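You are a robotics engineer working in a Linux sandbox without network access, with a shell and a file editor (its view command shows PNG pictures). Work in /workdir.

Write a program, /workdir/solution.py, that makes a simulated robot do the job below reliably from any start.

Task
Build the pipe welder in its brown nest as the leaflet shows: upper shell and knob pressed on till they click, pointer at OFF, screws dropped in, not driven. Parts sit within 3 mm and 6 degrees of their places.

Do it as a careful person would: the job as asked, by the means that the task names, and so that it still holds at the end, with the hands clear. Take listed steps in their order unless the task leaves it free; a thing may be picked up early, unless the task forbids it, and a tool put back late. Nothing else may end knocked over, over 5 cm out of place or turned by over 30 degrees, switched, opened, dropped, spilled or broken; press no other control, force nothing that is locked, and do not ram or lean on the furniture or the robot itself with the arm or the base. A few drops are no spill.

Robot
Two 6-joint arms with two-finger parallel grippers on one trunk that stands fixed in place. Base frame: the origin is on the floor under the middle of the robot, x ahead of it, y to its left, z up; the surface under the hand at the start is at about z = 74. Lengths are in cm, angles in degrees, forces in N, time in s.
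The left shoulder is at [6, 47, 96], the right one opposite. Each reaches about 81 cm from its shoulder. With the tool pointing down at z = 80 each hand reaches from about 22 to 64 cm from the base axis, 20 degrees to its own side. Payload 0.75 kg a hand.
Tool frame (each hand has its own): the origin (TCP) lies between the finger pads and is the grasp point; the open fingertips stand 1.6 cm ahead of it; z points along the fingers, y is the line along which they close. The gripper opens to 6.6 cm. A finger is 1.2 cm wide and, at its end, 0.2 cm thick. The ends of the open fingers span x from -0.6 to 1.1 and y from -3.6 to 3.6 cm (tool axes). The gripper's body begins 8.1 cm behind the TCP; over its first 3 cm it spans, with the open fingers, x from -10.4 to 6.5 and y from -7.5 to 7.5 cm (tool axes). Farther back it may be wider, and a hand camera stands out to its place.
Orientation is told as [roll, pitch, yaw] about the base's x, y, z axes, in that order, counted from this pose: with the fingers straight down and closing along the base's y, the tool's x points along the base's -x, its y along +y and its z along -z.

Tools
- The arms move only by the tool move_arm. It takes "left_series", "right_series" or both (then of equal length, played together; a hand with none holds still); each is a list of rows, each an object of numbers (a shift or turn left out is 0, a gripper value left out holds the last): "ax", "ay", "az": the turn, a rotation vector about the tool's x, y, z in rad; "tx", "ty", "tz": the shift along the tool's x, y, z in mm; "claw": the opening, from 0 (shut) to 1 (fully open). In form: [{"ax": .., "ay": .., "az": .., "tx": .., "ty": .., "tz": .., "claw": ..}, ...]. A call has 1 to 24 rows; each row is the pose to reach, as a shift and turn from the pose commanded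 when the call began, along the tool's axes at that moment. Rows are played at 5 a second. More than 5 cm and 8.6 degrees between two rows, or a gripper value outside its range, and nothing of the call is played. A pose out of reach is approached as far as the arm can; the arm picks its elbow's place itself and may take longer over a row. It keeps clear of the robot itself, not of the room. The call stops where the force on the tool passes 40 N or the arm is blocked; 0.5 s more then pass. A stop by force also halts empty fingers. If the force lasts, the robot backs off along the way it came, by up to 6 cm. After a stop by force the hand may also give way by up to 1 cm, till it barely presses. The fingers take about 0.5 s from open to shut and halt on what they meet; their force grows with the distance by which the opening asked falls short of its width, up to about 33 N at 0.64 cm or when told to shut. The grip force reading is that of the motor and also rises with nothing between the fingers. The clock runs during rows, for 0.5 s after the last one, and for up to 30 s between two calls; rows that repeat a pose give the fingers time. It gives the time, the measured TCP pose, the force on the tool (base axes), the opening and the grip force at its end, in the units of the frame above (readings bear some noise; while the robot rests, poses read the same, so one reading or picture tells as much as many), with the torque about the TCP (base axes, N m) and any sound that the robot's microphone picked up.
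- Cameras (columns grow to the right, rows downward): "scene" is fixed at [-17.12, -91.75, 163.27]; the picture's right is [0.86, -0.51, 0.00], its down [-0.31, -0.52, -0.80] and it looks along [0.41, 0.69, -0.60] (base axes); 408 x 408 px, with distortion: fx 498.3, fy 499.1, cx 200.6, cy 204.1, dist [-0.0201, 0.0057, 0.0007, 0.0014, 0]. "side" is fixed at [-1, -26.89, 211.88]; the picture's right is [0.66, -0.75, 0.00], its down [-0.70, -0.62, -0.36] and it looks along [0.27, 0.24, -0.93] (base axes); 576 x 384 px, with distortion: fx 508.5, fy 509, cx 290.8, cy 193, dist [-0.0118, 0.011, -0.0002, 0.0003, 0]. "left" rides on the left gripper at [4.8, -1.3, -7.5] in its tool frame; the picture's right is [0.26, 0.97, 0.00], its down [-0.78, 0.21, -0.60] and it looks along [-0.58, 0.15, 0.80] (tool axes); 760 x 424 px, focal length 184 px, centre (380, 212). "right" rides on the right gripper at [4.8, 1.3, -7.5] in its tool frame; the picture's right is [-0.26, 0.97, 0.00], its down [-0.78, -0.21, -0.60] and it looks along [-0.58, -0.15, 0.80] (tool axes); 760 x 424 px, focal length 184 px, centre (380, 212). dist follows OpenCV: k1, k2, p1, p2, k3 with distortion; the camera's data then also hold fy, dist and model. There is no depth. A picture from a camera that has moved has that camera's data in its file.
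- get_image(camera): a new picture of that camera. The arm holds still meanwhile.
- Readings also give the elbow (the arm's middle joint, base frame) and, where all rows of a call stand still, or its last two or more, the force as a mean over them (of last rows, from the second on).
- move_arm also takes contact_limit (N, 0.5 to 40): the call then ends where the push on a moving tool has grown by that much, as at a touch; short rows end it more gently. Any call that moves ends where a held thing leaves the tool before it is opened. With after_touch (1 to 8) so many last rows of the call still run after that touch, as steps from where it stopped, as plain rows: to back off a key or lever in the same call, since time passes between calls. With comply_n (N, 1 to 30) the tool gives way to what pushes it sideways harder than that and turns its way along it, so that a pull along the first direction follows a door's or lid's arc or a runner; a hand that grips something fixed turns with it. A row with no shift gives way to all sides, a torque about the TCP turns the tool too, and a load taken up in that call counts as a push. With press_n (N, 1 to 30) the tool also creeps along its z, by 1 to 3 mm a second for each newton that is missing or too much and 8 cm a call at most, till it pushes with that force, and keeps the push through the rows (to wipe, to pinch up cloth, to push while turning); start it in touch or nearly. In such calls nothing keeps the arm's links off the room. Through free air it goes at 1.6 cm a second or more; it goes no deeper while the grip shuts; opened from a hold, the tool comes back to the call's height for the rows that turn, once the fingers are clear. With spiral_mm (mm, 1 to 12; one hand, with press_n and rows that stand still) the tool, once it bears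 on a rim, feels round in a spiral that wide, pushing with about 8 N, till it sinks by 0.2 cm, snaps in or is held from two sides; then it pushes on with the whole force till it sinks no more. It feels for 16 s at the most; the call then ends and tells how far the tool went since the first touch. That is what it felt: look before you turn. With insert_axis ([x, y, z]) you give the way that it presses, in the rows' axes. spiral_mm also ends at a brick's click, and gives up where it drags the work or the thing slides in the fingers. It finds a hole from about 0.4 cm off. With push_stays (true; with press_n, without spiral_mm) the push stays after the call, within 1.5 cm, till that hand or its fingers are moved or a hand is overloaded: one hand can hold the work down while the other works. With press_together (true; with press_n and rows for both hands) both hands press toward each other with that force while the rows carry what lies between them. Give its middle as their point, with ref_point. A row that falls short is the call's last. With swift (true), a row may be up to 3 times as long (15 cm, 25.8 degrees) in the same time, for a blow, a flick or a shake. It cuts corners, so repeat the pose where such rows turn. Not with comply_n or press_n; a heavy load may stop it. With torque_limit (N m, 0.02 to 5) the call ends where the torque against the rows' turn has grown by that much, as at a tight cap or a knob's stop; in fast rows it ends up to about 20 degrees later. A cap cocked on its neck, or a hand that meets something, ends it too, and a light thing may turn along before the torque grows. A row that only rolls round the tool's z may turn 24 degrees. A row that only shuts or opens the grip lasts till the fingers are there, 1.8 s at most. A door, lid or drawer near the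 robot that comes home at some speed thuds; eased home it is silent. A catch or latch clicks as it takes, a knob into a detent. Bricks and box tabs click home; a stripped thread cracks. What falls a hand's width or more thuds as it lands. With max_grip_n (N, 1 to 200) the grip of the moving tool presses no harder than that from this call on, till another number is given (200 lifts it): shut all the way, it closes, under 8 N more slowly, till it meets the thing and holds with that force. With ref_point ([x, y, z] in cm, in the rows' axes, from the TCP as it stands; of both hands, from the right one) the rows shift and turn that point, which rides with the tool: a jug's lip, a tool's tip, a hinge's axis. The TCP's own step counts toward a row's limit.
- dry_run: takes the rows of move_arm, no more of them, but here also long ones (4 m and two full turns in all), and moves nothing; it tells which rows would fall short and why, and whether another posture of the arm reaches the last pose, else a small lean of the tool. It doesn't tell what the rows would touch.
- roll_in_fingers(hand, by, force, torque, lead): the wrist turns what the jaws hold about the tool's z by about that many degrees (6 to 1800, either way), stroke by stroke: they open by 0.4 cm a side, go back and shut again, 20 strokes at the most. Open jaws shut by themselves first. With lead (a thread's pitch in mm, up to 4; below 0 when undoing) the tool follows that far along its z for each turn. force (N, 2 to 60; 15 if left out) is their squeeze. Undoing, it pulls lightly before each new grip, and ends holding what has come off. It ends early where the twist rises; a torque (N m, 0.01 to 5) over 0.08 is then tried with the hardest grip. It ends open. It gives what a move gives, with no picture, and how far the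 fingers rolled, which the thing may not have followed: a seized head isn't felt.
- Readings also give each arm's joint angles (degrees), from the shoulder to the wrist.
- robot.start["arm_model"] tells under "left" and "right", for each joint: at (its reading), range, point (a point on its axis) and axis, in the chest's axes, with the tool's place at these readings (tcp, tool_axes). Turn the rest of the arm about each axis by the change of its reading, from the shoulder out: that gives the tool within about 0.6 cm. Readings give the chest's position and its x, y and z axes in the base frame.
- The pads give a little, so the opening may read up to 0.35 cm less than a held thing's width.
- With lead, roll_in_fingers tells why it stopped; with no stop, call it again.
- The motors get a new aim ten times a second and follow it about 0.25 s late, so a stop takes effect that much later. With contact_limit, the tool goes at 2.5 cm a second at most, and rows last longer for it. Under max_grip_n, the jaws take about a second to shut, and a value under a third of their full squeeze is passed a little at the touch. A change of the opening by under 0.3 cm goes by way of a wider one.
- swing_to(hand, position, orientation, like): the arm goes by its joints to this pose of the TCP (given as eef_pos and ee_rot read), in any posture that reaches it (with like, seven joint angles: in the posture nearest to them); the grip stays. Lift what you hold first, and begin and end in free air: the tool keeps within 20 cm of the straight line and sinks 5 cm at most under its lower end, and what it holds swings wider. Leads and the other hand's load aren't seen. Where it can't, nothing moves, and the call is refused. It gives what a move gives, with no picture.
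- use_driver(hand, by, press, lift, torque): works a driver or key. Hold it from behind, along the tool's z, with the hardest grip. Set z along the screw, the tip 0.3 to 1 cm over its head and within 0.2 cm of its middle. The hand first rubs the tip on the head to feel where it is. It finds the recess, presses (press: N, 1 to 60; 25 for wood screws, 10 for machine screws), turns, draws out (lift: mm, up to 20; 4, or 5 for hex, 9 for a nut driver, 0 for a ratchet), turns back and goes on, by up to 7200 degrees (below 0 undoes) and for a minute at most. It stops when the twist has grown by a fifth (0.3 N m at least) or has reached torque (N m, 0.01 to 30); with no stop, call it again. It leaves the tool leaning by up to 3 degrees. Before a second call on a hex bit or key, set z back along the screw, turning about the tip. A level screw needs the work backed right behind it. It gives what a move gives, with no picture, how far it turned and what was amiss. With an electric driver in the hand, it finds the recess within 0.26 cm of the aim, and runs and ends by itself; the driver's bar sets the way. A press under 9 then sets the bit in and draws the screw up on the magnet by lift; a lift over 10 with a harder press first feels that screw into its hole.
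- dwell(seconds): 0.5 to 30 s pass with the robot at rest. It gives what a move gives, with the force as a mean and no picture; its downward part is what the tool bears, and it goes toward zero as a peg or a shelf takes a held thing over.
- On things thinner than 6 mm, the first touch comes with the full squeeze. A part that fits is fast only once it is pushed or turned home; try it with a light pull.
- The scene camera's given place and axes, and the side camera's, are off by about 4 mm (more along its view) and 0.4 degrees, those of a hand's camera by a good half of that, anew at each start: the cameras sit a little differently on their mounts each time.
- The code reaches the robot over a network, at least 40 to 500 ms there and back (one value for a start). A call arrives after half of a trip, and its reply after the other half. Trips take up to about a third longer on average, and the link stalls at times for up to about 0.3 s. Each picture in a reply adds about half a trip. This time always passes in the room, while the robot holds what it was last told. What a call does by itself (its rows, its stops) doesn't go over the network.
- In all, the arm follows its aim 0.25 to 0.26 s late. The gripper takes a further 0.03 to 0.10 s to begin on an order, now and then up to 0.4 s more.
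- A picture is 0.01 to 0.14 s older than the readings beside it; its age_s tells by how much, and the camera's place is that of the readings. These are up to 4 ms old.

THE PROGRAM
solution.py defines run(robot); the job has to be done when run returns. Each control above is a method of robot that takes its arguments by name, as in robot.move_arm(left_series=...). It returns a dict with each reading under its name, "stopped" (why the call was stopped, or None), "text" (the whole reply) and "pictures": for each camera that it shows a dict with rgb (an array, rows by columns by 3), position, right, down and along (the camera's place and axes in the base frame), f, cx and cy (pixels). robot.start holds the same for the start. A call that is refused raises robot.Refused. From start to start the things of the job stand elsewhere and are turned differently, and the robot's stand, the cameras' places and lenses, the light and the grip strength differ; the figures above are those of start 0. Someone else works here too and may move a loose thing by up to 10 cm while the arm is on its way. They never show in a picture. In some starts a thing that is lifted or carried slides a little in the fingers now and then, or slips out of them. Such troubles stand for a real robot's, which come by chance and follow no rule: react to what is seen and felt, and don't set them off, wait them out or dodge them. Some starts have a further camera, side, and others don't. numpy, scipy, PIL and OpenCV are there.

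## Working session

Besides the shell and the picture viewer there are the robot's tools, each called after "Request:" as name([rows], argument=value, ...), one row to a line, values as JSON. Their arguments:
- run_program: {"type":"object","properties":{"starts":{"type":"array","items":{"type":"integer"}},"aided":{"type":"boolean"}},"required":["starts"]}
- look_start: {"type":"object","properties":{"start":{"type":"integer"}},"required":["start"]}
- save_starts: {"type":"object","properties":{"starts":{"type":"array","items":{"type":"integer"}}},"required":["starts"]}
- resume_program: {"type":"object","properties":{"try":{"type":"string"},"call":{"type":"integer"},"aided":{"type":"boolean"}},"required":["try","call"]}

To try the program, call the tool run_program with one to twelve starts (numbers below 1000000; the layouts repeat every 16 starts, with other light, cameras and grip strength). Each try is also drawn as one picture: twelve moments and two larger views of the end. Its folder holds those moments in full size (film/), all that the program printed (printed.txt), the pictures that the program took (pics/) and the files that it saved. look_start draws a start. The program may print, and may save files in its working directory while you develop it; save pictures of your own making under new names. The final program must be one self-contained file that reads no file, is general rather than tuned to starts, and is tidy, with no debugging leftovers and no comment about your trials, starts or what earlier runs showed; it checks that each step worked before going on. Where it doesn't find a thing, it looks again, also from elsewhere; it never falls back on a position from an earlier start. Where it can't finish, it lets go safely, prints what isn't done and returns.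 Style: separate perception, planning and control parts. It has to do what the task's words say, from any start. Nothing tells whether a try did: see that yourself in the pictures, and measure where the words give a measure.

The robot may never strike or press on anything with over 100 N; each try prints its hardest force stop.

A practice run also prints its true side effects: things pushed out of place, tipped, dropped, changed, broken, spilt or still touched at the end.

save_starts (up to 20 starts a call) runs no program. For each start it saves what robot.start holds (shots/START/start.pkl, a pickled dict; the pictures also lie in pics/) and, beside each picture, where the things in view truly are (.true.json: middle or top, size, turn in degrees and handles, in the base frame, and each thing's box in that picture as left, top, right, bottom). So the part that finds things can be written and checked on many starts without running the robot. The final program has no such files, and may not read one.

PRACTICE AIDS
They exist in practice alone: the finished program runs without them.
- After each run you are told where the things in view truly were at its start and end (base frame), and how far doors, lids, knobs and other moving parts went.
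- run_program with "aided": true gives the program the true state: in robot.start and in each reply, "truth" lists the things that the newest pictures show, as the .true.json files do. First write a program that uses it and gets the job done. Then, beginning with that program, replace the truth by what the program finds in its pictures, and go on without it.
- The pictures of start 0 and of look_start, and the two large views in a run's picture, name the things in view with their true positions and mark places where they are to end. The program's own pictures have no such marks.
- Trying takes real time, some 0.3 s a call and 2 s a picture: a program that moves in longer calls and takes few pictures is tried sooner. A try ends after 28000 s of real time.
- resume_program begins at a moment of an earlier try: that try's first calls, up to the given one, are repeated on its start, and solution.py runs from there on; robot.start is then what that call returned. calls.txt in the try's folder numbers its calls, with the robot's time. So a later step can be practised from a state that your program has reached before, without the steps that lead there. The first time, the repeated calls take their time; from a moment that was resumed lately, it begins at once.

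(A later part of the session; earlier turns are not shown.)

```bash
cd /workdir && sed -n 303,342p src/j_work.py && cat src/d_scene.py src/i_look.py
```

```text
        """The load's goal in the scene. Its own goal also allows for the arm's error."""
        return (self.scene.seat(load.name) if load.move.to_seat else load.move.goal) @ load.twist

    def is_reachable(self, load):
        """Whether the hand can bring a load to its goal, the way that it now sits in the fingers."""
        arm, tool = load.arm, load.tool_at(0)
        if not arm.chain.reaches(arm.chain.forward(arm.calibration.joints(tool)), 0.3):
            return False
        if angle_between(load.held, inverse(load.move.grasp.hand)) < 4:
            return True
        judge = Judge(self.scene.relief([load.name]))
        return judge.relief.room(apply(tool, BODY_POINTS), 0.2) > 0 and judge.fingers_room(tool, arm.gap, 0.0) > -0.5

    def carry(self, load, height):
        """Brings a load over its goal, or over one that looks alike if it has turned in the fingers."""
        arm = load.arm
        for attempt in range(3):
            if not self.is_reachable(load):
                _, goal = Judge(self.scene.relief([load.name])).best(
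                    arm, load.hand(), [load.goal @ twist for twist in load.kind.alike()], arm.gap, height, 0.35, 0.4)
                if goal is None:
                    break
                load.twist, load.goal = load.twist @ inverse(load.goal) @ goal, goal
            arm.travel(load.tool_at(height), None, CRUISE + load.hanging())
            self.sight(load)
            if self.is_reachable(load):
                return
        raise Mishap("the %s has turned in the fingers" % load.name)

    def sight(self, load):
        """Measures the load and its goal in one picture."""
        view = self.lookout.look(load.arm, load)
        if load.move.to_seat and self.scene.seated:
            self.lookout.find_shell(view)
        if not load.kind.screw:
            load.refine(view, self.scene)
        load.goal = load.arm.tool @ inverse(view.tool) @ self.target(load)

    def set_down(self, load):
        """Stands a load on the bench."""


class Relief:
    """The height and the colour of everything on the bench, on a grid in the station's frame."""

    CELL = 0.1
    CORNER = np.array([-62.0, -32.0])
    SIZE = (1240, 760)

    def __init__(self, station, solids):
        self.station, self.to_station = station, inverse(station)
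        solid = join(solids).moved(self.to_station)
        self.tops, self.colours = np.r_[0, solid.faces[..., 2].max(1).clip(0)], np.r_[[(0, 0, 0)], solid.colours]
        self.faces = np.zeros(self.SIZE[::-1], np.uint16)
        cells = np.rint((solid.faces[..., :2] - self.CORNER) / self.CELL * 8).astype(np.int32)
        for face in np.argsort(self.tops[1:]):
            cv2.fillConvexPoly(self.faces, cells[face], int(face + 1), cv2.LINE_8, 3)
        self.heights = self.tops.astype(np.float32)[self.faces]
        self._grown = {}

    def picture(self, view):
        """The colours that a view should show (black where they aren't known), and where it shows side walls."""
        lens = np.array([[view.focal[0], 0, view.centre[0]], [0, view.focal[1], view.centre[1]], [0, 0, 1]])
        seen, levels = np.zeros(view.hidden.shape, np.uint16), np.zeros(view.hidden.shape, np.float32)
        for level in np.arange(0, min(self.tops.max(), 6.0), 0.2):
            plane = np.c_[self.station[:3, :2] * self.CELL, apply(self.station, np.r_[self.CORNER, level]) - view.eye]
            faces = cv2.warpPerspective(self.faces, lens @ view.camera[:3, :3].T @ plane, tuple(map(int, view.size)),
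                                        flags=cv2.INTER_NEAREST)
            hit = (self.tops > level - 0.05)[faces]
            seen[hit], levels[hit] = faces[hit], level
        seen[view.rays(view.pixels())[..., 2] > -0.2] = 0
        return self.colours.astype(np.float32)[seen], self.tops[seen] > levels + 0.18

    def height(self, points, margin):
        """The greatest height within a margin round each point, and the points' own heights."""
        if margin not in self._grown:
            size = 2 * int(round(margin / self.CELL)) + 1
            disc = cv2.getStructuringElement(cv2.MORPH_ELLIPSE if margin < 1 else cv2.MORPH_RECT, (size, size))
            self._grown[margin] = cv2.dilate(self.heights, disc)
        local = apply(self.to_station, points)
        cells = np.clip(np.rint((local[:, :2] - self.CORNER) / self.CELL).astype(int), 0, np.array(self.SIZE) - 1)
        return self._grown[margin][cells[:, 1], cells[:, 0]], local[:, 2]

    def room(self, points, margin):
        """How far some points could sink before one of them met something."""
        below, own = self.height(points, margin)
        return float((own - below).min())


def settle(kind, place, ground, bias=(0, 0, 0)):
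    """The pose in which a part comes to rest on the ground: flat, or tipped over a step.

    bias shifts its centre of weight.
    """
    for step in range(3):
        points, centre = apply(place, kind.skin), apply(place, kind.middle)
        below, own = ground.height(points, 0.0)
        if np.ptp(below) < 0.1 and step == 0:
            return shifted(place, (below - own).max() * UP)
        near = below - own > (below - own).max() - 1.2
        levers = (points[near] - centre - bias)[:, :2]
        limit = 0.1 if kind.big else 0.22
        lift, *slope = linprog([1, 0, 0], -np.c_[np.ones(len(levers)), levers], (own - below)[near],
                               bounds=[(None, None), (-limit, limit), (-limit, limit)]).x
        pivot = centre + bias
        place = pose(pivot + lift * UP, spin([slope[1], -slope[0], 0])) @ pose(-pivot) @ place
        if length(slope) < 0.03:
            break
    return place


class Scene:
    """Where the station and the parts are, as far as that is known."""

    def __init__(self, station):
        self.station = station
        self.leaflet = station @ flat_pose(-2, 18, 0)
        self.places = {name: station @ kind.home for name, kind in KINDS.items() if kind.home is not None}
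        self.seated = []

    def shell(self):
        return self.places["lower shell"] if "lower shell" in self.seated else self.station @ SHELL_IN_NEST

    def seat(self, name):
        return (self.station @ SHELL_IN_NEST if name == "lower shell" else self.shell()) @ KINDS[name].seat

    def seat_part(self, name, place=None):
        """Notes a part as seated. If its place was measured, all that is built moves with it."""
        self.places[name] = self.seat(name)
        self.seated += [] if name in self.seated else [name]
        if place is not None:
            self.places.update({other: place @ inverse(KINDS[name].seat) @ KINDS[other].seat for other in self.seated})

    def loose(self):
        """The parts that lie about, or whose places aren't known."""
        return [name for name, kind in KINDS.items() if name not in self.seated and not self.at_home(name)]

    def at_home(self, name, slack=0.6):
        home = KINDS[name].home
        if home is None or name not in self.places:
            return False
        return length((self.station @ home - self.places[name])[:3, 3]) < slack

    def in_seat(self, name):
        """Whether a part sits in its seat. One with a catch rests a little high until it is pressed."""
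        kind = KINDS[name]
        aside, lift, turned = kind.offset(self.places[name], self.seat(name))
        return aside < 0.28 and lift < (0.45 if kind.buttons else 0.28) and turned < (6 if kind.big else 9)

    def over_seat(self, name):
        """Whether a part has gone part of the way into its seat."""
        aside, lift, turned = KINDS[name].offset(self.places[name], self.seat(name))
        return aside < 0.45 and lift < 1.6 and turned < (13 if KINDS[name].big else 22)

    def stands(self, name):
        """The poses in which something holds a part: its seat, and its holder if it has one."""
        return [self.seat(name)] + ([] if KINDS[name].home is None else [self.station @ KINDS[name].home])

    def middle(self, name):
        return apply(self.places[name], KINDS[name].middle)

    def solids(self, without=(), near=None, radius=12.0):
        return [KINDS[name].shape.moved(place) for name, place in self.places.items() if name not in without
                and (near is None or length(self.middle(name) - near) < radius + KINDS[name].radius)]

    def backdrop(self, without=(), near=None, radius=6.0):
        """What may stand before or behind a part."""
        return join([(BENCH_TOP + STATION).moved(self.station)] + self.solids(without, near, radius))

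    def relief(self, without=()):
        return Relief(self.station, [STATION.moved(self.station), LEAFLET_ROOM.moved(self.leaflet)]
                      + self.solids(without))
# ======================================================================================
# The job: looking round
# ======================================================================================

CRUISE = BENCH_Z + 8.0
PARKED = {"left": flat_pose(28, 45, 100, -5) @ DOWN, "right": flat_pose(28, -45, 100, 5) @ DOWN}
OUTER_SIDE = {"left": -1, "right": 1}
ROUNDS = {"left": [(-12, -11), (-27, -11), (-42, -11), (-42, 3), (-28, 10), (-13, 8)],
          "right": [(5, -11), (20, -11), (35, -11), (35, 3), (20, 3), (4, 3), (4, 15), (19, 16), (35, 15), (31, 26)]}


class Lookout:
    """Takes the hands' cameras round, and keeps the scene up to date."""

    def __init__(self, robot):
        self.robot, self.sounds = robot, []
        self.arms = [Arm(robot, side, self.sounds) for side in ("left", "right")]
        self.scene, self.active = None, None

    def use(self, arm):
        """Parks the other arm."""
        for other in self.arms:
            if other is not arm and self.active is not arm:
                self.park(other)
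        self.active = arm

    def park(self, arm):
        if length((arm.tool - PARKED[arm.side])[:3, 3]) > 4:
            arm.travel(PARKED[arm.side], cruise=CRUISE + 3)

    def look(self, arm, load=None):
        """A view from a hand's camera, placed by the station."""
        picture, view = arm.look()
        if load is None and arm.camera.mount_views < 4 and arm.gap > 1:
            arm.camera.learn_mount(picture, arm.gap)
            view = arm.camera.view(picture, arm.gap)
        view.bare = view.hidden
        if load is not None:
            view.cover(load.kind.shape.moved(view.tool @ load.held), 5)
        scene = self.scene
        others = join([BENCH_TOP.moved(scene.station)] + scene.solids([load.name] if load else []))
        fit = arm.camera.locate(view, STATION, scene.station, others)
        view.placed = fit.support > 0.4
        note("look", arm.side, "%.2f" % fit.support, fit.count, difference(arm.calibration.tool(view.joints), view.tool))
        return view

    def visit(self, arm, point, distance, slope=0.14, spun=0.0, gap=FULL_GAP):
        """A list with the view of a point from a distance; it is empty if the arm can't get there."""
        tool = Judge(self.scene.relief()).vantage(arm, point, distance, slope, spun, gap)
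        if tool is None:
            return []
        self.use(arm)
        arm.travel(tool, gap, CRUISE)
        return [self.look(arm)]

    def find_station(self):
        """Finds the station with the fixed cameras, or else with those of the hands."""
        pictures = self.robot.start["pictures"]
        fixed = [camera for camera in pictures if camera not in OUTER_SIDE]
        station, match = find_station([pictures[camera] for camera in fixed])
        if match < 0.25:
            for arm in self.arms:
                self.park(arm)
            station, match = find_station([self.robot.get_image(camera=name)["pictures"][name] for name in pictures])
        if match < 0.15:
            raise Mishap("the nest isn't in sight")
        self.scene = Scene(station)

    def calibrate(self, arm):
        """Shows a hand's camera the station from several sides."""
        side = OUTER_SIDE[arm.side]
        arm.camera.learn_mount(self.robot.start["pictures"][arm.side], arm.gap)
        for attempt in range(3):
            views = []
            for x, y, distance, spun, gap in ((9, 0, 28, 0, FULL_GAP), (9, -2, 21, 50, 4), (18, 0, 18, -50, 2.5),
                                              (9, 2, 17, -100 * side, 1.5)):
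                point = apply(self.scene.station, [side * x, y - 3 * attempt, 1])
                views += self.visit(arm, point, distance, spun=spun + 20 * attempt, gap=gap)
            if sum(view.placed for view in views) >= 3:
                return views
            arm.calibration.forget()
        raise Mishap("the %s camera doesn't make out the station" % arm.side)

    def make_round(self, arm, points):
        return [view for x, y in points
                for view in self.visit(arm, apply(self.scene.station, [x, y, 1]), 21, spun=25 * OUTER_SIDE[arm.side])]

    def prepare(self):
        """Finds the station, the leaflet and the parts."""
        self.find_station()
        views = []
        for arm in self.arms:
            views += self.calibrate(arm) + self.make_round(arm, ROUNDS[arm.side][:6])
        self.scene.leaflet = find_leaflet(views, self.scene.station)
        views += self.make_round(self.arms[1], ROUNDS["right"][6:])
        self.take_stock(views, self.scene.loose())

    def take_stock(self, views, names, near=None, reach=0.0):
        found = Stock(self.scene, views, names).take(names, near, reach) if views else {}
        for name, finding in found.items():
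            note("found", name, "sc %.1f q %.2f sup %.2f" % (finding.score, finding.quality, finding.fit.support), apply(inverse(self.scene.station), apply(finding.place, KINDS[name].middle)), "yaw %.0f lean %.0f" % (yaw_of(finding.place), lean_of(finding.place)), fit=finding.fit)
            self.scene.places[name] = finding.place
        return found

    def arms_near(self, point):
        """Both arms, the handier one first."""
        return sorted(self.arms, key=lambda arm: length(point - arm.chain.shoulder) - 8 * (arm is self.active))

    def inspect(self, name):
        """Looks closely at where a part was last seen. Tells whether it is there."""
        scene, kind, point = self.scene, KINDS[name], self.scene.middle(name)
        views = []
        for arm in self.arms_near(point):
            for spun in () if views else sorted((-45, 45), key=lambda angle: abs(angle - arm.joints[5])):
                views += self.visit(arm, point, 19 if kind.big else 14, 0.3 if kind.big else 0.5, spun)
        if not views:
            return False
        if kind.screw:
            return self.find_in(name, views, point, 2.5)
        standing = next((self.standing(name, views, place) for place in scene.stands(name)
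                         if length(apply(place, kind.middle) - point) < 3), None)
        names = [other for other in LOOK_ALIKE if other in scene.loose()] if name in LOOK_ALIKE else [name]
        found = Stock(scene, views, names).assign(names, point, 0.6 * kind.radius + 1, name)
        for other, finding in found.items():
            note("close", other, "sc %.1f q %.2f sup %.2f" % (finding.score, finding.quality, finding.fit.support), difference(scene.places.get(other, pose()), finding.place), "lean %.0f" % lean_of(finding.place), fit=finding.fit)
            scene.places[other] = finding.place
        rival = 0.7 * found[name].fit.support if name in found else -1.0
        if standing and standing.plausible and standing.fit.support > rival:
            scene.places[name] = standing.place
            return True
        return name in found

    def find_in(self, name, views, near=None, reach=np.inf):
        """Looks for a loose part in some views, within reach of a point. Tells whether it was found."""
        scene = self.scene
        if not KINDS[name].screw:
            names = [other for other in scene.loose()
                     if near is None or other not in scene.places or length(scene.middle(other) - near) < reach]
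            return name in self.take_stock(views, names, near, reach)
        place = Litter(scene, views, name).find(scene.station[:3, 3] if near is None else near, reach)
        if place is not None:
            scene.places[name] = place
        return place is not None

    def search(self, name, near):
        """Looks for a part round a point, then all over the bench. Tells whether it was found."""
        self.scene.places.pop(name, None)
        if near is not None:
            x, y, _ = apply(inverse(self.scene.station), near)
            points = [(x, y)] + [(np.clip(x + dx, -48, 40), np.clip(y + dy, -13, 26)) for dx, dy in circle(0, 0, 8, 4)]
            if self.find_in(name, self.make_round(self.arms_near(near)[0], points), near, 16):
                return True
        return self.find_in(name, [view for arm in self.arms for view in self.make_round(arm, ROUNDS[arm.side])])

    def locate(self, name, handled):
        """Makes sure of a part's pose. Tells whether it was found."""
        scene, kind = self.scene, KINDS[name]
        if not handled and scene.at_home(name):
            return True
        near = scene.middle(name) if name in scene.places else None
        if near is not None and self.inspect(name):
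            return True
        for place in scene.stands(name) if handled else ():
            if near is None or length(apply(place, kind.middle) - near) > 3:
                scene.places[name] = place
                if self.inspect(name):
                    return True
        return any(self.search(name, point) and self.inspect(name) for point in (near, None))

    def measure(self, name, views, place, shift, turning, expected=None):
        """The fit of a part near a pose, give or take a shift and a turn."""
        kind = KINDS[name]
        middle = apply(place, kind.middle)
        prior = carried(belief(shift, turning), place[:3, 3] - middle)
        reach = int(np.clip(np.max(shift) * 25, 4, 10))
        fit = Fit(views, kind.shape, place, prior, self.scene.backdrop([name], middle),
                  (reach, max(3, reach // 2), 3, 2), 3.0 if kind.big else 2.0, expected)
        note("measure", name, "%.2f" % fit.support, fit.count, difference(place, fit.place), fit=fit)
        return fit

    def spot(self, name, views, place):
        """What some views show round a pose of a part, set against all else that is there."""
        kind, scene = KINDS[name], self.scene
        ground = Relief(scene.station, [(BENCH_TOP + STATION).moved(scene.station)] + scene.solids([name]))
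        middle = apply(place, kind.middle)
        return Spot(middle, [Evidence(view, ground) for view in views], ground, scene.backdrop([name], middle),
                    kind.radius + 0.3)

    def standing(self, name, views, place):
        """The finding of a part in or over one of its stands, or None if the views don't show that place."""
        spot = self.spot(name, views, place)
        found = spot.standing(name, place) if spot.patches else None
        note("standing", name, *(["sc %.1f q %.2f sup %.2f" % (found.score, found.quality, found.fit.support), difference(place, found.place), found.plausible] if found else []), fit=found and found.fit)
        return found

    def shows(self, name, view, place):
        """How well a view's colours bear out a part in a pose, from -1 to 1."""
        spot = self.spot(name, [view], place)
        if not spot.patches:
            return 0.0
        explained, _, area = spot.best_shift(KINDS[name], place, np.zeros((1, 3)), 1500, spot.backdrop)
        note("shows", name, "%.2f of %.1f" % (explained / max(area, 0.1), area))
        return explained / max(area, 0.1)

    def find_shell(self, view):
        """Refines the place of what is built so far, by the shell that shows most. It has some play in its nest."""
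        scene = self.scene
        name = "upper shell" if "upper shell" in scene.seated else "lower shell"
        fit = self.measure(name, [view], scene.places[name], [0.08, 0.08, 0.04], [0.15, 0.15, 0.7],
                           scene.seat("lower shell") @ KINDS[name].seat)
        if fit.support > 0.25:
            scene.seat_part(name, fit.place)
```

```bash
cd /workdir && cat src/db_evidence.py
```

```text
def mismatch(rgb, colour, dimmest, brightest, palest, tolerance):
    """How badly pixels fit a colour, from 0 to 1, when that may show dimmer, brighter or paler."""
    colour = np.asarray(colour, np.float32)
    level, own_level = rgb.mean(-1), colour.mean(-1) + 1e-3
    tint, own_tint = rgb - level[..., None], colour - own_level[..., None]
    strength = np.einsum("...k,...k->...", own_tint, own_tint) + 1e-3
    light = np.clip(level / own_level, dimmest, brightest)
    share = np.clip(np.einsum("...k,...k->...", tint, own_tint) / strength, palest * light, 1.15 * light)
    tint = tint - share[..., None] * own_tint
    spread = 4 + tolerance * (0.1 * level + light * np.sqrt(strength))
    off_level = (level - light * own_level) / (4 + 0.04 * level)
    return np.minimum((np.einsum("...k,...k->...", tint, tint) / spread ** 2 + off_level ** 2) / 9, 1)


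def tint_of(rgb):
    return np.ptp(rgb, axis=-1) / (rgb.max(-1) + 20)


class Evidence:
    """A view with its light evened out, and how little each of its pixels looks like the bare ground."""

    def __init__(self, view, ground):
        self.view = view
        expected, walls = ground.picture(view)
        known = expected.any(2)
        self.valid = (view.hidden == 0) & (view.on_level(view.pixels(), BENCH_Z)[..., 0] > BENCH_NEAR_EDGE)
        expected = np.where(known[..., None], cv2.GaussianBlur(expected, (0, 0), 0.7), np.float32(BENCH))
        rgb = cv2.GaussianBlur(view.rgb.astype(np.float32), (0, 0), 0.6)
        sample = (known & self.valid)[::4, ::4]
        if sample.any():
            rgb /= np.median((rgb / (expected + 1))[::4, ::4][sample], axis=0) + 0.01
        ratio = rgb[::4, ::4].mean(2) / (expected[::4, ::4].mean(2) + 1)
        weight = sample * (1 - mismatch(rgb[::4, ::4], expected[::4, ::4], 0.5, 1.4, 0.6, 0.1)) + np.float32(0.02)
        light = cv2.GaussianBlur(weight * np.where(weight > 0.1, ratio, 1), (0, 0), 5)
        rgb /= cv2.resize(light / cv2.GaussianBlur(weight, (0, 0), 5), rgb.shape[1::-1])[..., None]
        dimmest = 0.8 - 0.55 * cv2.dilate(walls.astype(np.uint8), np.ones((7, 7), np.uint8)).astype(np.float32)
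        surprise = np.min([mismatch(rgb, np.roll(expected, shift, (0, 1)), dimmest, 1.05, 0.72, 0.1)
                           for shift in ((0, 0), (1, 1), (1, -1), (-1, 1), (-1, -1))], 0)
        self.rgb, self.surprise = rgb.astype(np.float16), np.where(known, surprise, 0.6).astype(np.float16)

    def hide(self, solid, margin):
        self.valid &= self.view.mask(solid, margin) == 0

    def gain(self, where, colour):
        """How much better than the ground a part's colour explains some pixels, from -1 to 1."""
        rgb = self.rgb[where].astype(np.float32)
        misses = mismatch(rgb, colour, 0.6, 1.25 + 30 / np.mean(colour), 0.45, 0.17)
        return (self.surprise[where] - PART_HANDICAP - (1 - PART_HANDICAP) * misses) * self.valid[where]

    def worth(self, points):
        """The pixels of some points, and how well the view shows them."""
        view = self.view
        pixels, sight = view.project(points), view.eye - points
        columns, rows = np.moveaxis(np.clip(np.rint(pixels), 0, view.size - 1).astype(int), -1, 0)
        distance = np.linalg.norm(sight, axis=-1)
        shown = view.usable(pixels) & self.valid[rows, columns] & (view.local(points)[..., 2] > 2)
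        return (rows, columns), shown * (sight[..., 2].clip(0) / distance * 20 / distance) ** 2


PART_HANDICAP = 0.12
LOOK_ALIKE = ["lamp keeper", "rocker switch", "mains inlet", "pointer knob"]


class Patch:
    """The piece of a view round a point, against which poses of parts are scored by their colours."""

    def __init__(self, evidence, point, radius):
        self.evidence, self.view = evidence, evidence.view
        depth = self.view.local(point)[2]
        self.pixel_area = depth ** 3 / length(point - self.view.eye) / self.view.focal.prod()
        corners = self.view.project(point + radius * np.array(list(itertools.product((-1, 1), (-1, 1), (-0.4, 0.6)))))
        self.low, self.high = np.clip([corners.min(0), corners.max(0)], 0, self.view.size).astype(int)
        self._gains = {}

    def gains(self, colour):
        if colour not in self._gains:
            window = np.s_[self.low[1]:self.high[1], self.low[0]:self.high[0]]
            self._gains[colour] = np.pad(self.evidence.gain(window, colour), 1)
        return self._gains[colour]

    def scores(self, solid, shifts, others=None, samples=500):
        """For each shift of a solid, the area that it explains better than the ground; and its area in view."""
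        view = self.view
        corners = view.project(solid.corners())
        low, high = np.maximum(corners.min(0), self.low), np.minimum(corners.max(0), self.high)
        if (high <= low).any():
            return np.zeros(len(shifts)), 0.0
        stride = max(0.7, np.sqrt((high - low).prod() / samples))
        ticks = [np.arange(first + stride / 2, last, stride) for first, last in zip(low, high)]
        pixels = np.stack(np.meshgrid(*ticks), -1).reshape(-1, 2)
        faces, _ = cast(solid if others is None else solid + others, view.eye, view.rays(pixels))
        own = (faces >= 0) & (faces < len(solid.faces))
        pixels, faces = pixels[own], faces[own]
        centre = solid.corners().mean(0)
        moves = view.project(centre + shifts) - view.project(centre) - self.low + 1
        colours = solid.colours[faces] * np.where(solid.normals[faces, 2:] > 0.5, 1.0, 0.6)
        totals = np.zeros(len(shifts))
        for colour in set(map(tuple, colours)):
            gains = self.gains(colour)
            cells = np.rint(pixels[(colours == colour).all(1), None] + moves).astype(int)
            cells = np.clip(cells, 0, np.array(gains.shape[::-1]) - 1)
            totals += gains[cells[..., 1], cells[..., 0]].sum(0)
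        area = stride ** 2 * self.pixel_area
        return totals * area, view.usable(pixels).sum() * area

    def red_area(self, point, radius):
        """The area of red within a radius of a point that the ground doesn't account for."""
        window = np.s_[self.low[1]:self.high[1], self.low[0]:self.high[0]]
        rgb = self.evidence.rgb[window].astype(np.float32)
        red = rgb[..., 0] - rgb[..., 1:].max(-1) > 0.22 * rgb.sum(-1) + 8
        rows, columns = np.nonzero(red & (self.evidence.surprise[window] > 0.5))
        offsets = np.c_[columns, rows] + self.low - self.view.project(point)
        return self.pixel_area * np.sum(np.sum(offsets ** 2, 1) * self.pixel_area < radius ** 2)


def grid_of_shifts(reach, step):
    steps = np.arange(-round(reach / step), round(reach / step) + 1) * step
    return np.array([(x, y, 0) for x in steps for y in steps])


class Finding:
    """A pose of a part. quality is the share of its area that its colours explain; score weighs in its edges."""

    def __init__(self, name, fit, explained, area, likelihood):
        self.name, self.fit, self.place, self.area = name, fit, fit.place, area
        self.quality = explained / max(area, 0.1)
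        self.score = likelihood * (max(explained, 0) + 0.15 * area) * fit.credit
        self.plausible = self.score > max(0.13 * area, 0.15 * KINDS[name].footprint)


class Spot:
    """A point on the bench where something lies, with the views that show it best."""

    def __init__(self, point, evidences, ground, backdrop, radius, count=3):
        self.point, self.ground, self.backdrop = point, ground, backdrop
        ring = point + np.r_[[(0, 0, 0)], np.c_[circle(0, 0, 0.45 * radius, 6), np.ones(6)]]
        worths = [(evidence.worth(ring)[1], evidence) for evidence in evidences]
        worths = sorted([(worth.mean() * (worth > 0).mean() ** 2, evidence) for worth, evidence in worths],
                        key=lambda item: -item[0])
        self.patches = [Patch(evidence, point, 1.6 * radius) for worth, evidence in worths[:count]
                        if worth > 0.12 * worths[0][0]]

    def best_shift(self, kind, place, shifts, samples=500, others=None):
        totals, areas = zip(*[patch.scores(kind.shape.moved(place), shifts, others, samples) for patch in self.patches])
        totals = np.mean(totals, 0)
        return float(totals.max()), shifted(place, shifts[totals.argmax()]), float(np.mean(areas))

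    def rest(self, kind, rotation, point, bias=(0, 0, 0)):
        return settle(kind, shifted(rotation, point - apply(rotation, kind.middle)), self.ground, np.asarray(bias))

    def identify(self, name):
        """The pose of a part that explains the spot best."""
        kind = KINDS[name]
        wide, fine = (grid_of_shifts(4.0, 0.5), grid_of_shifts(0.6, 0.2)) if kind.big else (
            grid_of_shifts(1.2, 0.2), grid_of_shifts(0.3, 0.1))
        rough = []
        for number, (side, turns) in enumerate(kind.sides()):
            for yaw in np.arange(0, 360 / turns, 12 if kind.big else 20):
                rotation = turn("z", yaw) @ side
                flat = shifted(rotation, self.point - apply(rotation, kind.middle))
                flat = shifted(flat, (self.point[2] - SPOT_HEIGHT - apply(flat, kind.skin)[:, 2].min()) * UP)
                score, place, _ = self.best_shift(kind, flat, wide, 300)
                rough.append((score * likelihood_of(side), number, rotation, apply(place, kind.middle)))
        rough.sort(key=lambda item: -item[0])
        kept = [item for rank, item in enumerate(rough) if item[0] > 0.6 * rough[0][0] and
                sum(other[1] == item[1] for other in rough[:rank]) < (2 if item[1] else 6)][:12] or rough[:1]
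        findings = []
        for _, number, rotation, point in kept:
            starts = []
            for bias in np.r_[[(0, 0, 0)], np.c_[circle(0, 0, 0.25 * kind.radius, 4), np.zeros(4)]]:
                place = self.rest(kind, rotation, point, bias)
                if all(angle_between(place, other) > 4 for other in starts):
                    starts.append(place)
            place = max((self.best_shift(kind, start, fine) for start in starts), key=lambda item: item[0])[1]
            findings.append(self.refine(name, place, angle_between(place, rotation) > 1.5, likelihood_of(rotation)))
        best = max(findings, key=lambda finding: finding.score)
        return self.pointed(best) if name == "pointer knob" else best

    def pointed(self, knob):
        """A finding of the knob, turned if need be so that its white stripe lies where the views show one."""
        if lean_of(knob.place) > 30:
            return knob
        marks = np.array([(x, y, 1.6) for y in (0, -0.26, 0.26) for x in np.linspace(0.35, 0.95, 5)])
        yaws, stripes = np.arange(-180, 180, 3), 0.0
        points = np.array([apply(knob.place @ turn("z", yaw), marks) for yaw in yaws])
        for patch in self.patches:
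            pixels = patch.view.project(points)
            levels = patch.view.colours(pixels).mean(2).reshape(-1, 3, 5).mean(2)
            stripes = stripes + (levels[:, 0] - levels[:, 1:].max(1)) * patch.view.usable(pixels).all(1)
        yaw = yaws[np.argmax(stripes)]
        note("stripe", yaw, stripes.max() / len(self.patches), stripes[np.abs((yaws - yaw + 180) % 360 - 180) > 30].max() / len(self.patches), found=(yaw, stripes.max() / len(self.patches), stripes[np.abs((yaws - yaw + 180) % 360 - 180) > 30].max() / len(self.patches)))
        if abs(yaw) > 12 and np.max(stripes) > 20 * len(self.patches):
            knob.place = self.refine(knob.name, knob.place @ turn("z", yaw), lean_of(knob.place) > 1.5).place
        return knob

    def refine(self, name, place, tipped, likelihood=1.0):
        kind = KINDS[name]
        loose = (4 if kind.big else 8) if tipped else 0.7
        prior = carried(belief([0.4, 0.4, 0.15 if tipped else 0.04], [loose, loose, 10]),
                        place[:3, 3] - apply(place, kind.middle))
        fit = Fit([patch.view for patch in self.patches], kind.shape, place, prior, self.backdrop,
                  (10, 6, 3, 2) if kind.big else (4, 3, 2), 5.0 if kind.big else 2.5)
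        score, _, area = self.best_shift(kind, fit.place, np.zeros((1, 3)), 1500)
        if name in LOOK_ALIKE:
            red = np.mean([patch.red_area(apply(fit.place, kind.middle), 1.3) for patch in self.patches])
            likelihood *= np.interp(red, (0.01, 0.06), (0.85, 1.4) if name == "rocker switch" else (1.0, 0.7))
        return Finding(name, fit, score, area, likelihood)

    def standing(self, name, place):
        """The pose of a part that should stand in its seat or its holder, but may lean or have stuck on the way."""
        kind = KINDS[name]
        middle, floor = apply(place, kind.middle), apply(place, kind.skin)[:, 2].min()
        foot = middle * [1, 1, 0] + (floor + 0.5) * UP
        angles = (4, 9) if kind.big else (11, 22, 33)
        ways = [((0, 0), lift) for lift in (0.45, 0.9)] + list(itertools.product(
            np.vstack([circle(0, 0, angle, 8) for angle in angles]), (0.0, 0.45, 0.9)))
        rough = []
        for lean, lift in ways:
            tipped = pose(foot, spin(np.radians([*lean, 0]))) @ pose(-foot) @ place
            tipped = shifted(tipped, (floor + lift - apply(tipped, kind.skin)[:, 2].min()) * UP)
            rough.append(self.best_shift(kind, tipped, grid_of_shifts(0.1, 0.1), 300, self.backdrop))
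        findings = [self._stood(name, place, 0.1, 2.0, 1.0)] + [
            self._stood(name, start, 0.12, 4.0, 0.78) for _, start, _ in sorted(rough, key=lambda item: -item[0])[:4]]
        best = max(findings, key=lambda found: found.score)
        return self.pointed(best) if name == "pointer knob" else best

    def _stood(self, name, start, shift, turning, likelihood):
        """The finding of a standing part near a pose, give or take a shift and a turn."""
        kind = KINDS[name]
        prior = carried(belief(shift, turning), start[:3, 3] - apply(start, kind.middle))
        fit = Fit([patch.view for patch in self.patches], kind.shape, start, prior, self.backdrop,
                  (6, 4, 3, 2) if kind.big else (4, 3, 2), 3.0 if kind.big else 2.0)
        score, _, area = self.best_shift(kind, fit.place, np.zeros((1, 3)), 1500, self.backdrop)
        found = Finding(name, fit, score, area, likelihood)
        found.score = likelihood * fit.support * (1.5 + found.quality)
        found.plausible = fit.support + 0.4 * max(found.quality, 0) > 0.27
        return found


SPOT_HEIGHT = 0.6


def likelihood_of(side):
    """Parts mostly stand upright, and seldom on their heads."""
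    return float(np.interp(lean_of(side), (0, 90, 180), (1.0, 0.88, 0.7)))


class Stock:
    """Finds the loose parts in some views."""

    CELL = 0.25

    def __init__(self, scene, views, names):
        fixed = [(BENCH_TOP + STATION).moved(scene.station)] + scene.solids(without=names)
        self.scene, self.ground = scene, Relief(scene.station, fixed)
        self.backdrop = join([BENCH_TOP.moved(scene.station), PLATES.moved(scene.station)])
        self.evidences = [Evidence(view, self.ground) for view in views]
        self.hide((LEAFLET + block(-21.5, 21.5, 4, 20, 0, 0.3, WHITE)).moved(scene.leaflet), 5)
        x, y = np.meshgrid(np.arange(-58, 48, self.CELL), np.arange(-21, 38, self.CELL))
        self.points = apply(scene.station, np.stack([x, y, 0 * x], -1))
        below = self.ground.height(self.points.reshape(-1, 3), 0.0)[0].reshape(x.shape)
        self.points[..., 2] += cv2.morphologyEx(below, cv2.MORPH_OPEN, np.ones((11, 11), np.uint8)) + SPOT_HEIGHT

    def hide(self, solid, margin=3):
        for evidence in self.evidences:
            evidence.hide(solid, margin)

    def chart(self, colours):
        """For each point of the bench, how clearly the views show one of some colours there."""
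        total, weight = np.zeros(self.points.shape[:2]), 0.05
        for evidence in self.evidences:
            (rows, columns), worth = evidence.worth(self.points)
            odd = (evidence.surprise[rows, columns] > 0.15) & (worth > 0)
            where = rows[odd], columns[odd]
            total[odd] += worth[odd] * np.max([evidence.gain(where, shade * np.array(colour)).clip(0)
                                               for colour in colours for shade in (1.0, 0.6)], 0)
            weight = weight + worth
        return total / weight

    def peaks(self, name, count, near=None, reach=0.0):
        """The points at which a part's colours show best."""
        kind = KINDS[name]
        chart = cv2.GaussianBlur(self.chart(kind.colours), (0, 0), 0.28 * kind.radius / self.CELL)
        if near is not None:
            chart[np.linalg.norm(self.points - near, axis=2) > reach] = 0
        found = []
        while len(found) < count and chart.max() > (0.02 if not found else max(0.02, 0.12 * found[0][0])):
            point = self.points[np.unravel_index(chart.argmax(), chart.shape)]
            found.append((chart.max(), point))
            chart[np.linalg.norm(self.points - point, axis=2) < 1.1 * kind.radius] = 0
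        return found

    def spot(self, point, radius):
        return Spot(point, self.evidences, self.ground, self.backdrop, radius)

    def assign(self, names, near=None, reach=0.0, expected=None):
        """The findings that share out the spots among some parts so as to explain the most. One may be expected."""
        points, findings = [], {}
        for row, name in enumerate(names):
            radius = KINDS[name].radius
            for _, point in self.peaks(name, 2 if KINDS[name].big else 4, near, reach):
                finding = self.spot(point, radius).identify(name)
                middle = apply(finding.place, KINDS[name].middle)
                column = next((k for k, other in enumerate(points) if length((other - middle)[:2]) < 0.8 * radius),
                              len(points))
                if column == len(points):
                    points.append(middle)
                if finding.plausible and finding.score > getattr(findings.get((row, column)), "score", 0):
                    findings[row, column] = finding
        scores = np.zeros((len(names), len(points)))
        for cell, finding in findings.items():
            scores[cell] = finding.score * (1.3 if finding.name == expected else 1.0)
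        return {names[row]: findings[row, column] for row, column in zip(*linear_sum_assignment(-scores))
                if (row, column) in findings}

    def take(self, names, near=None, reach=0.0):
        """Finds some parts, the big ones first."""
        found = self.assign([name for name in names if KINDS[name].big], near, reach)
        for finding in found.values():
            self.hide(KINDS[finding.name].shape.moved(finding.place))
        return {**found, **self.assign([name for name in names if not KINDS[name].big], near, reach)}
```

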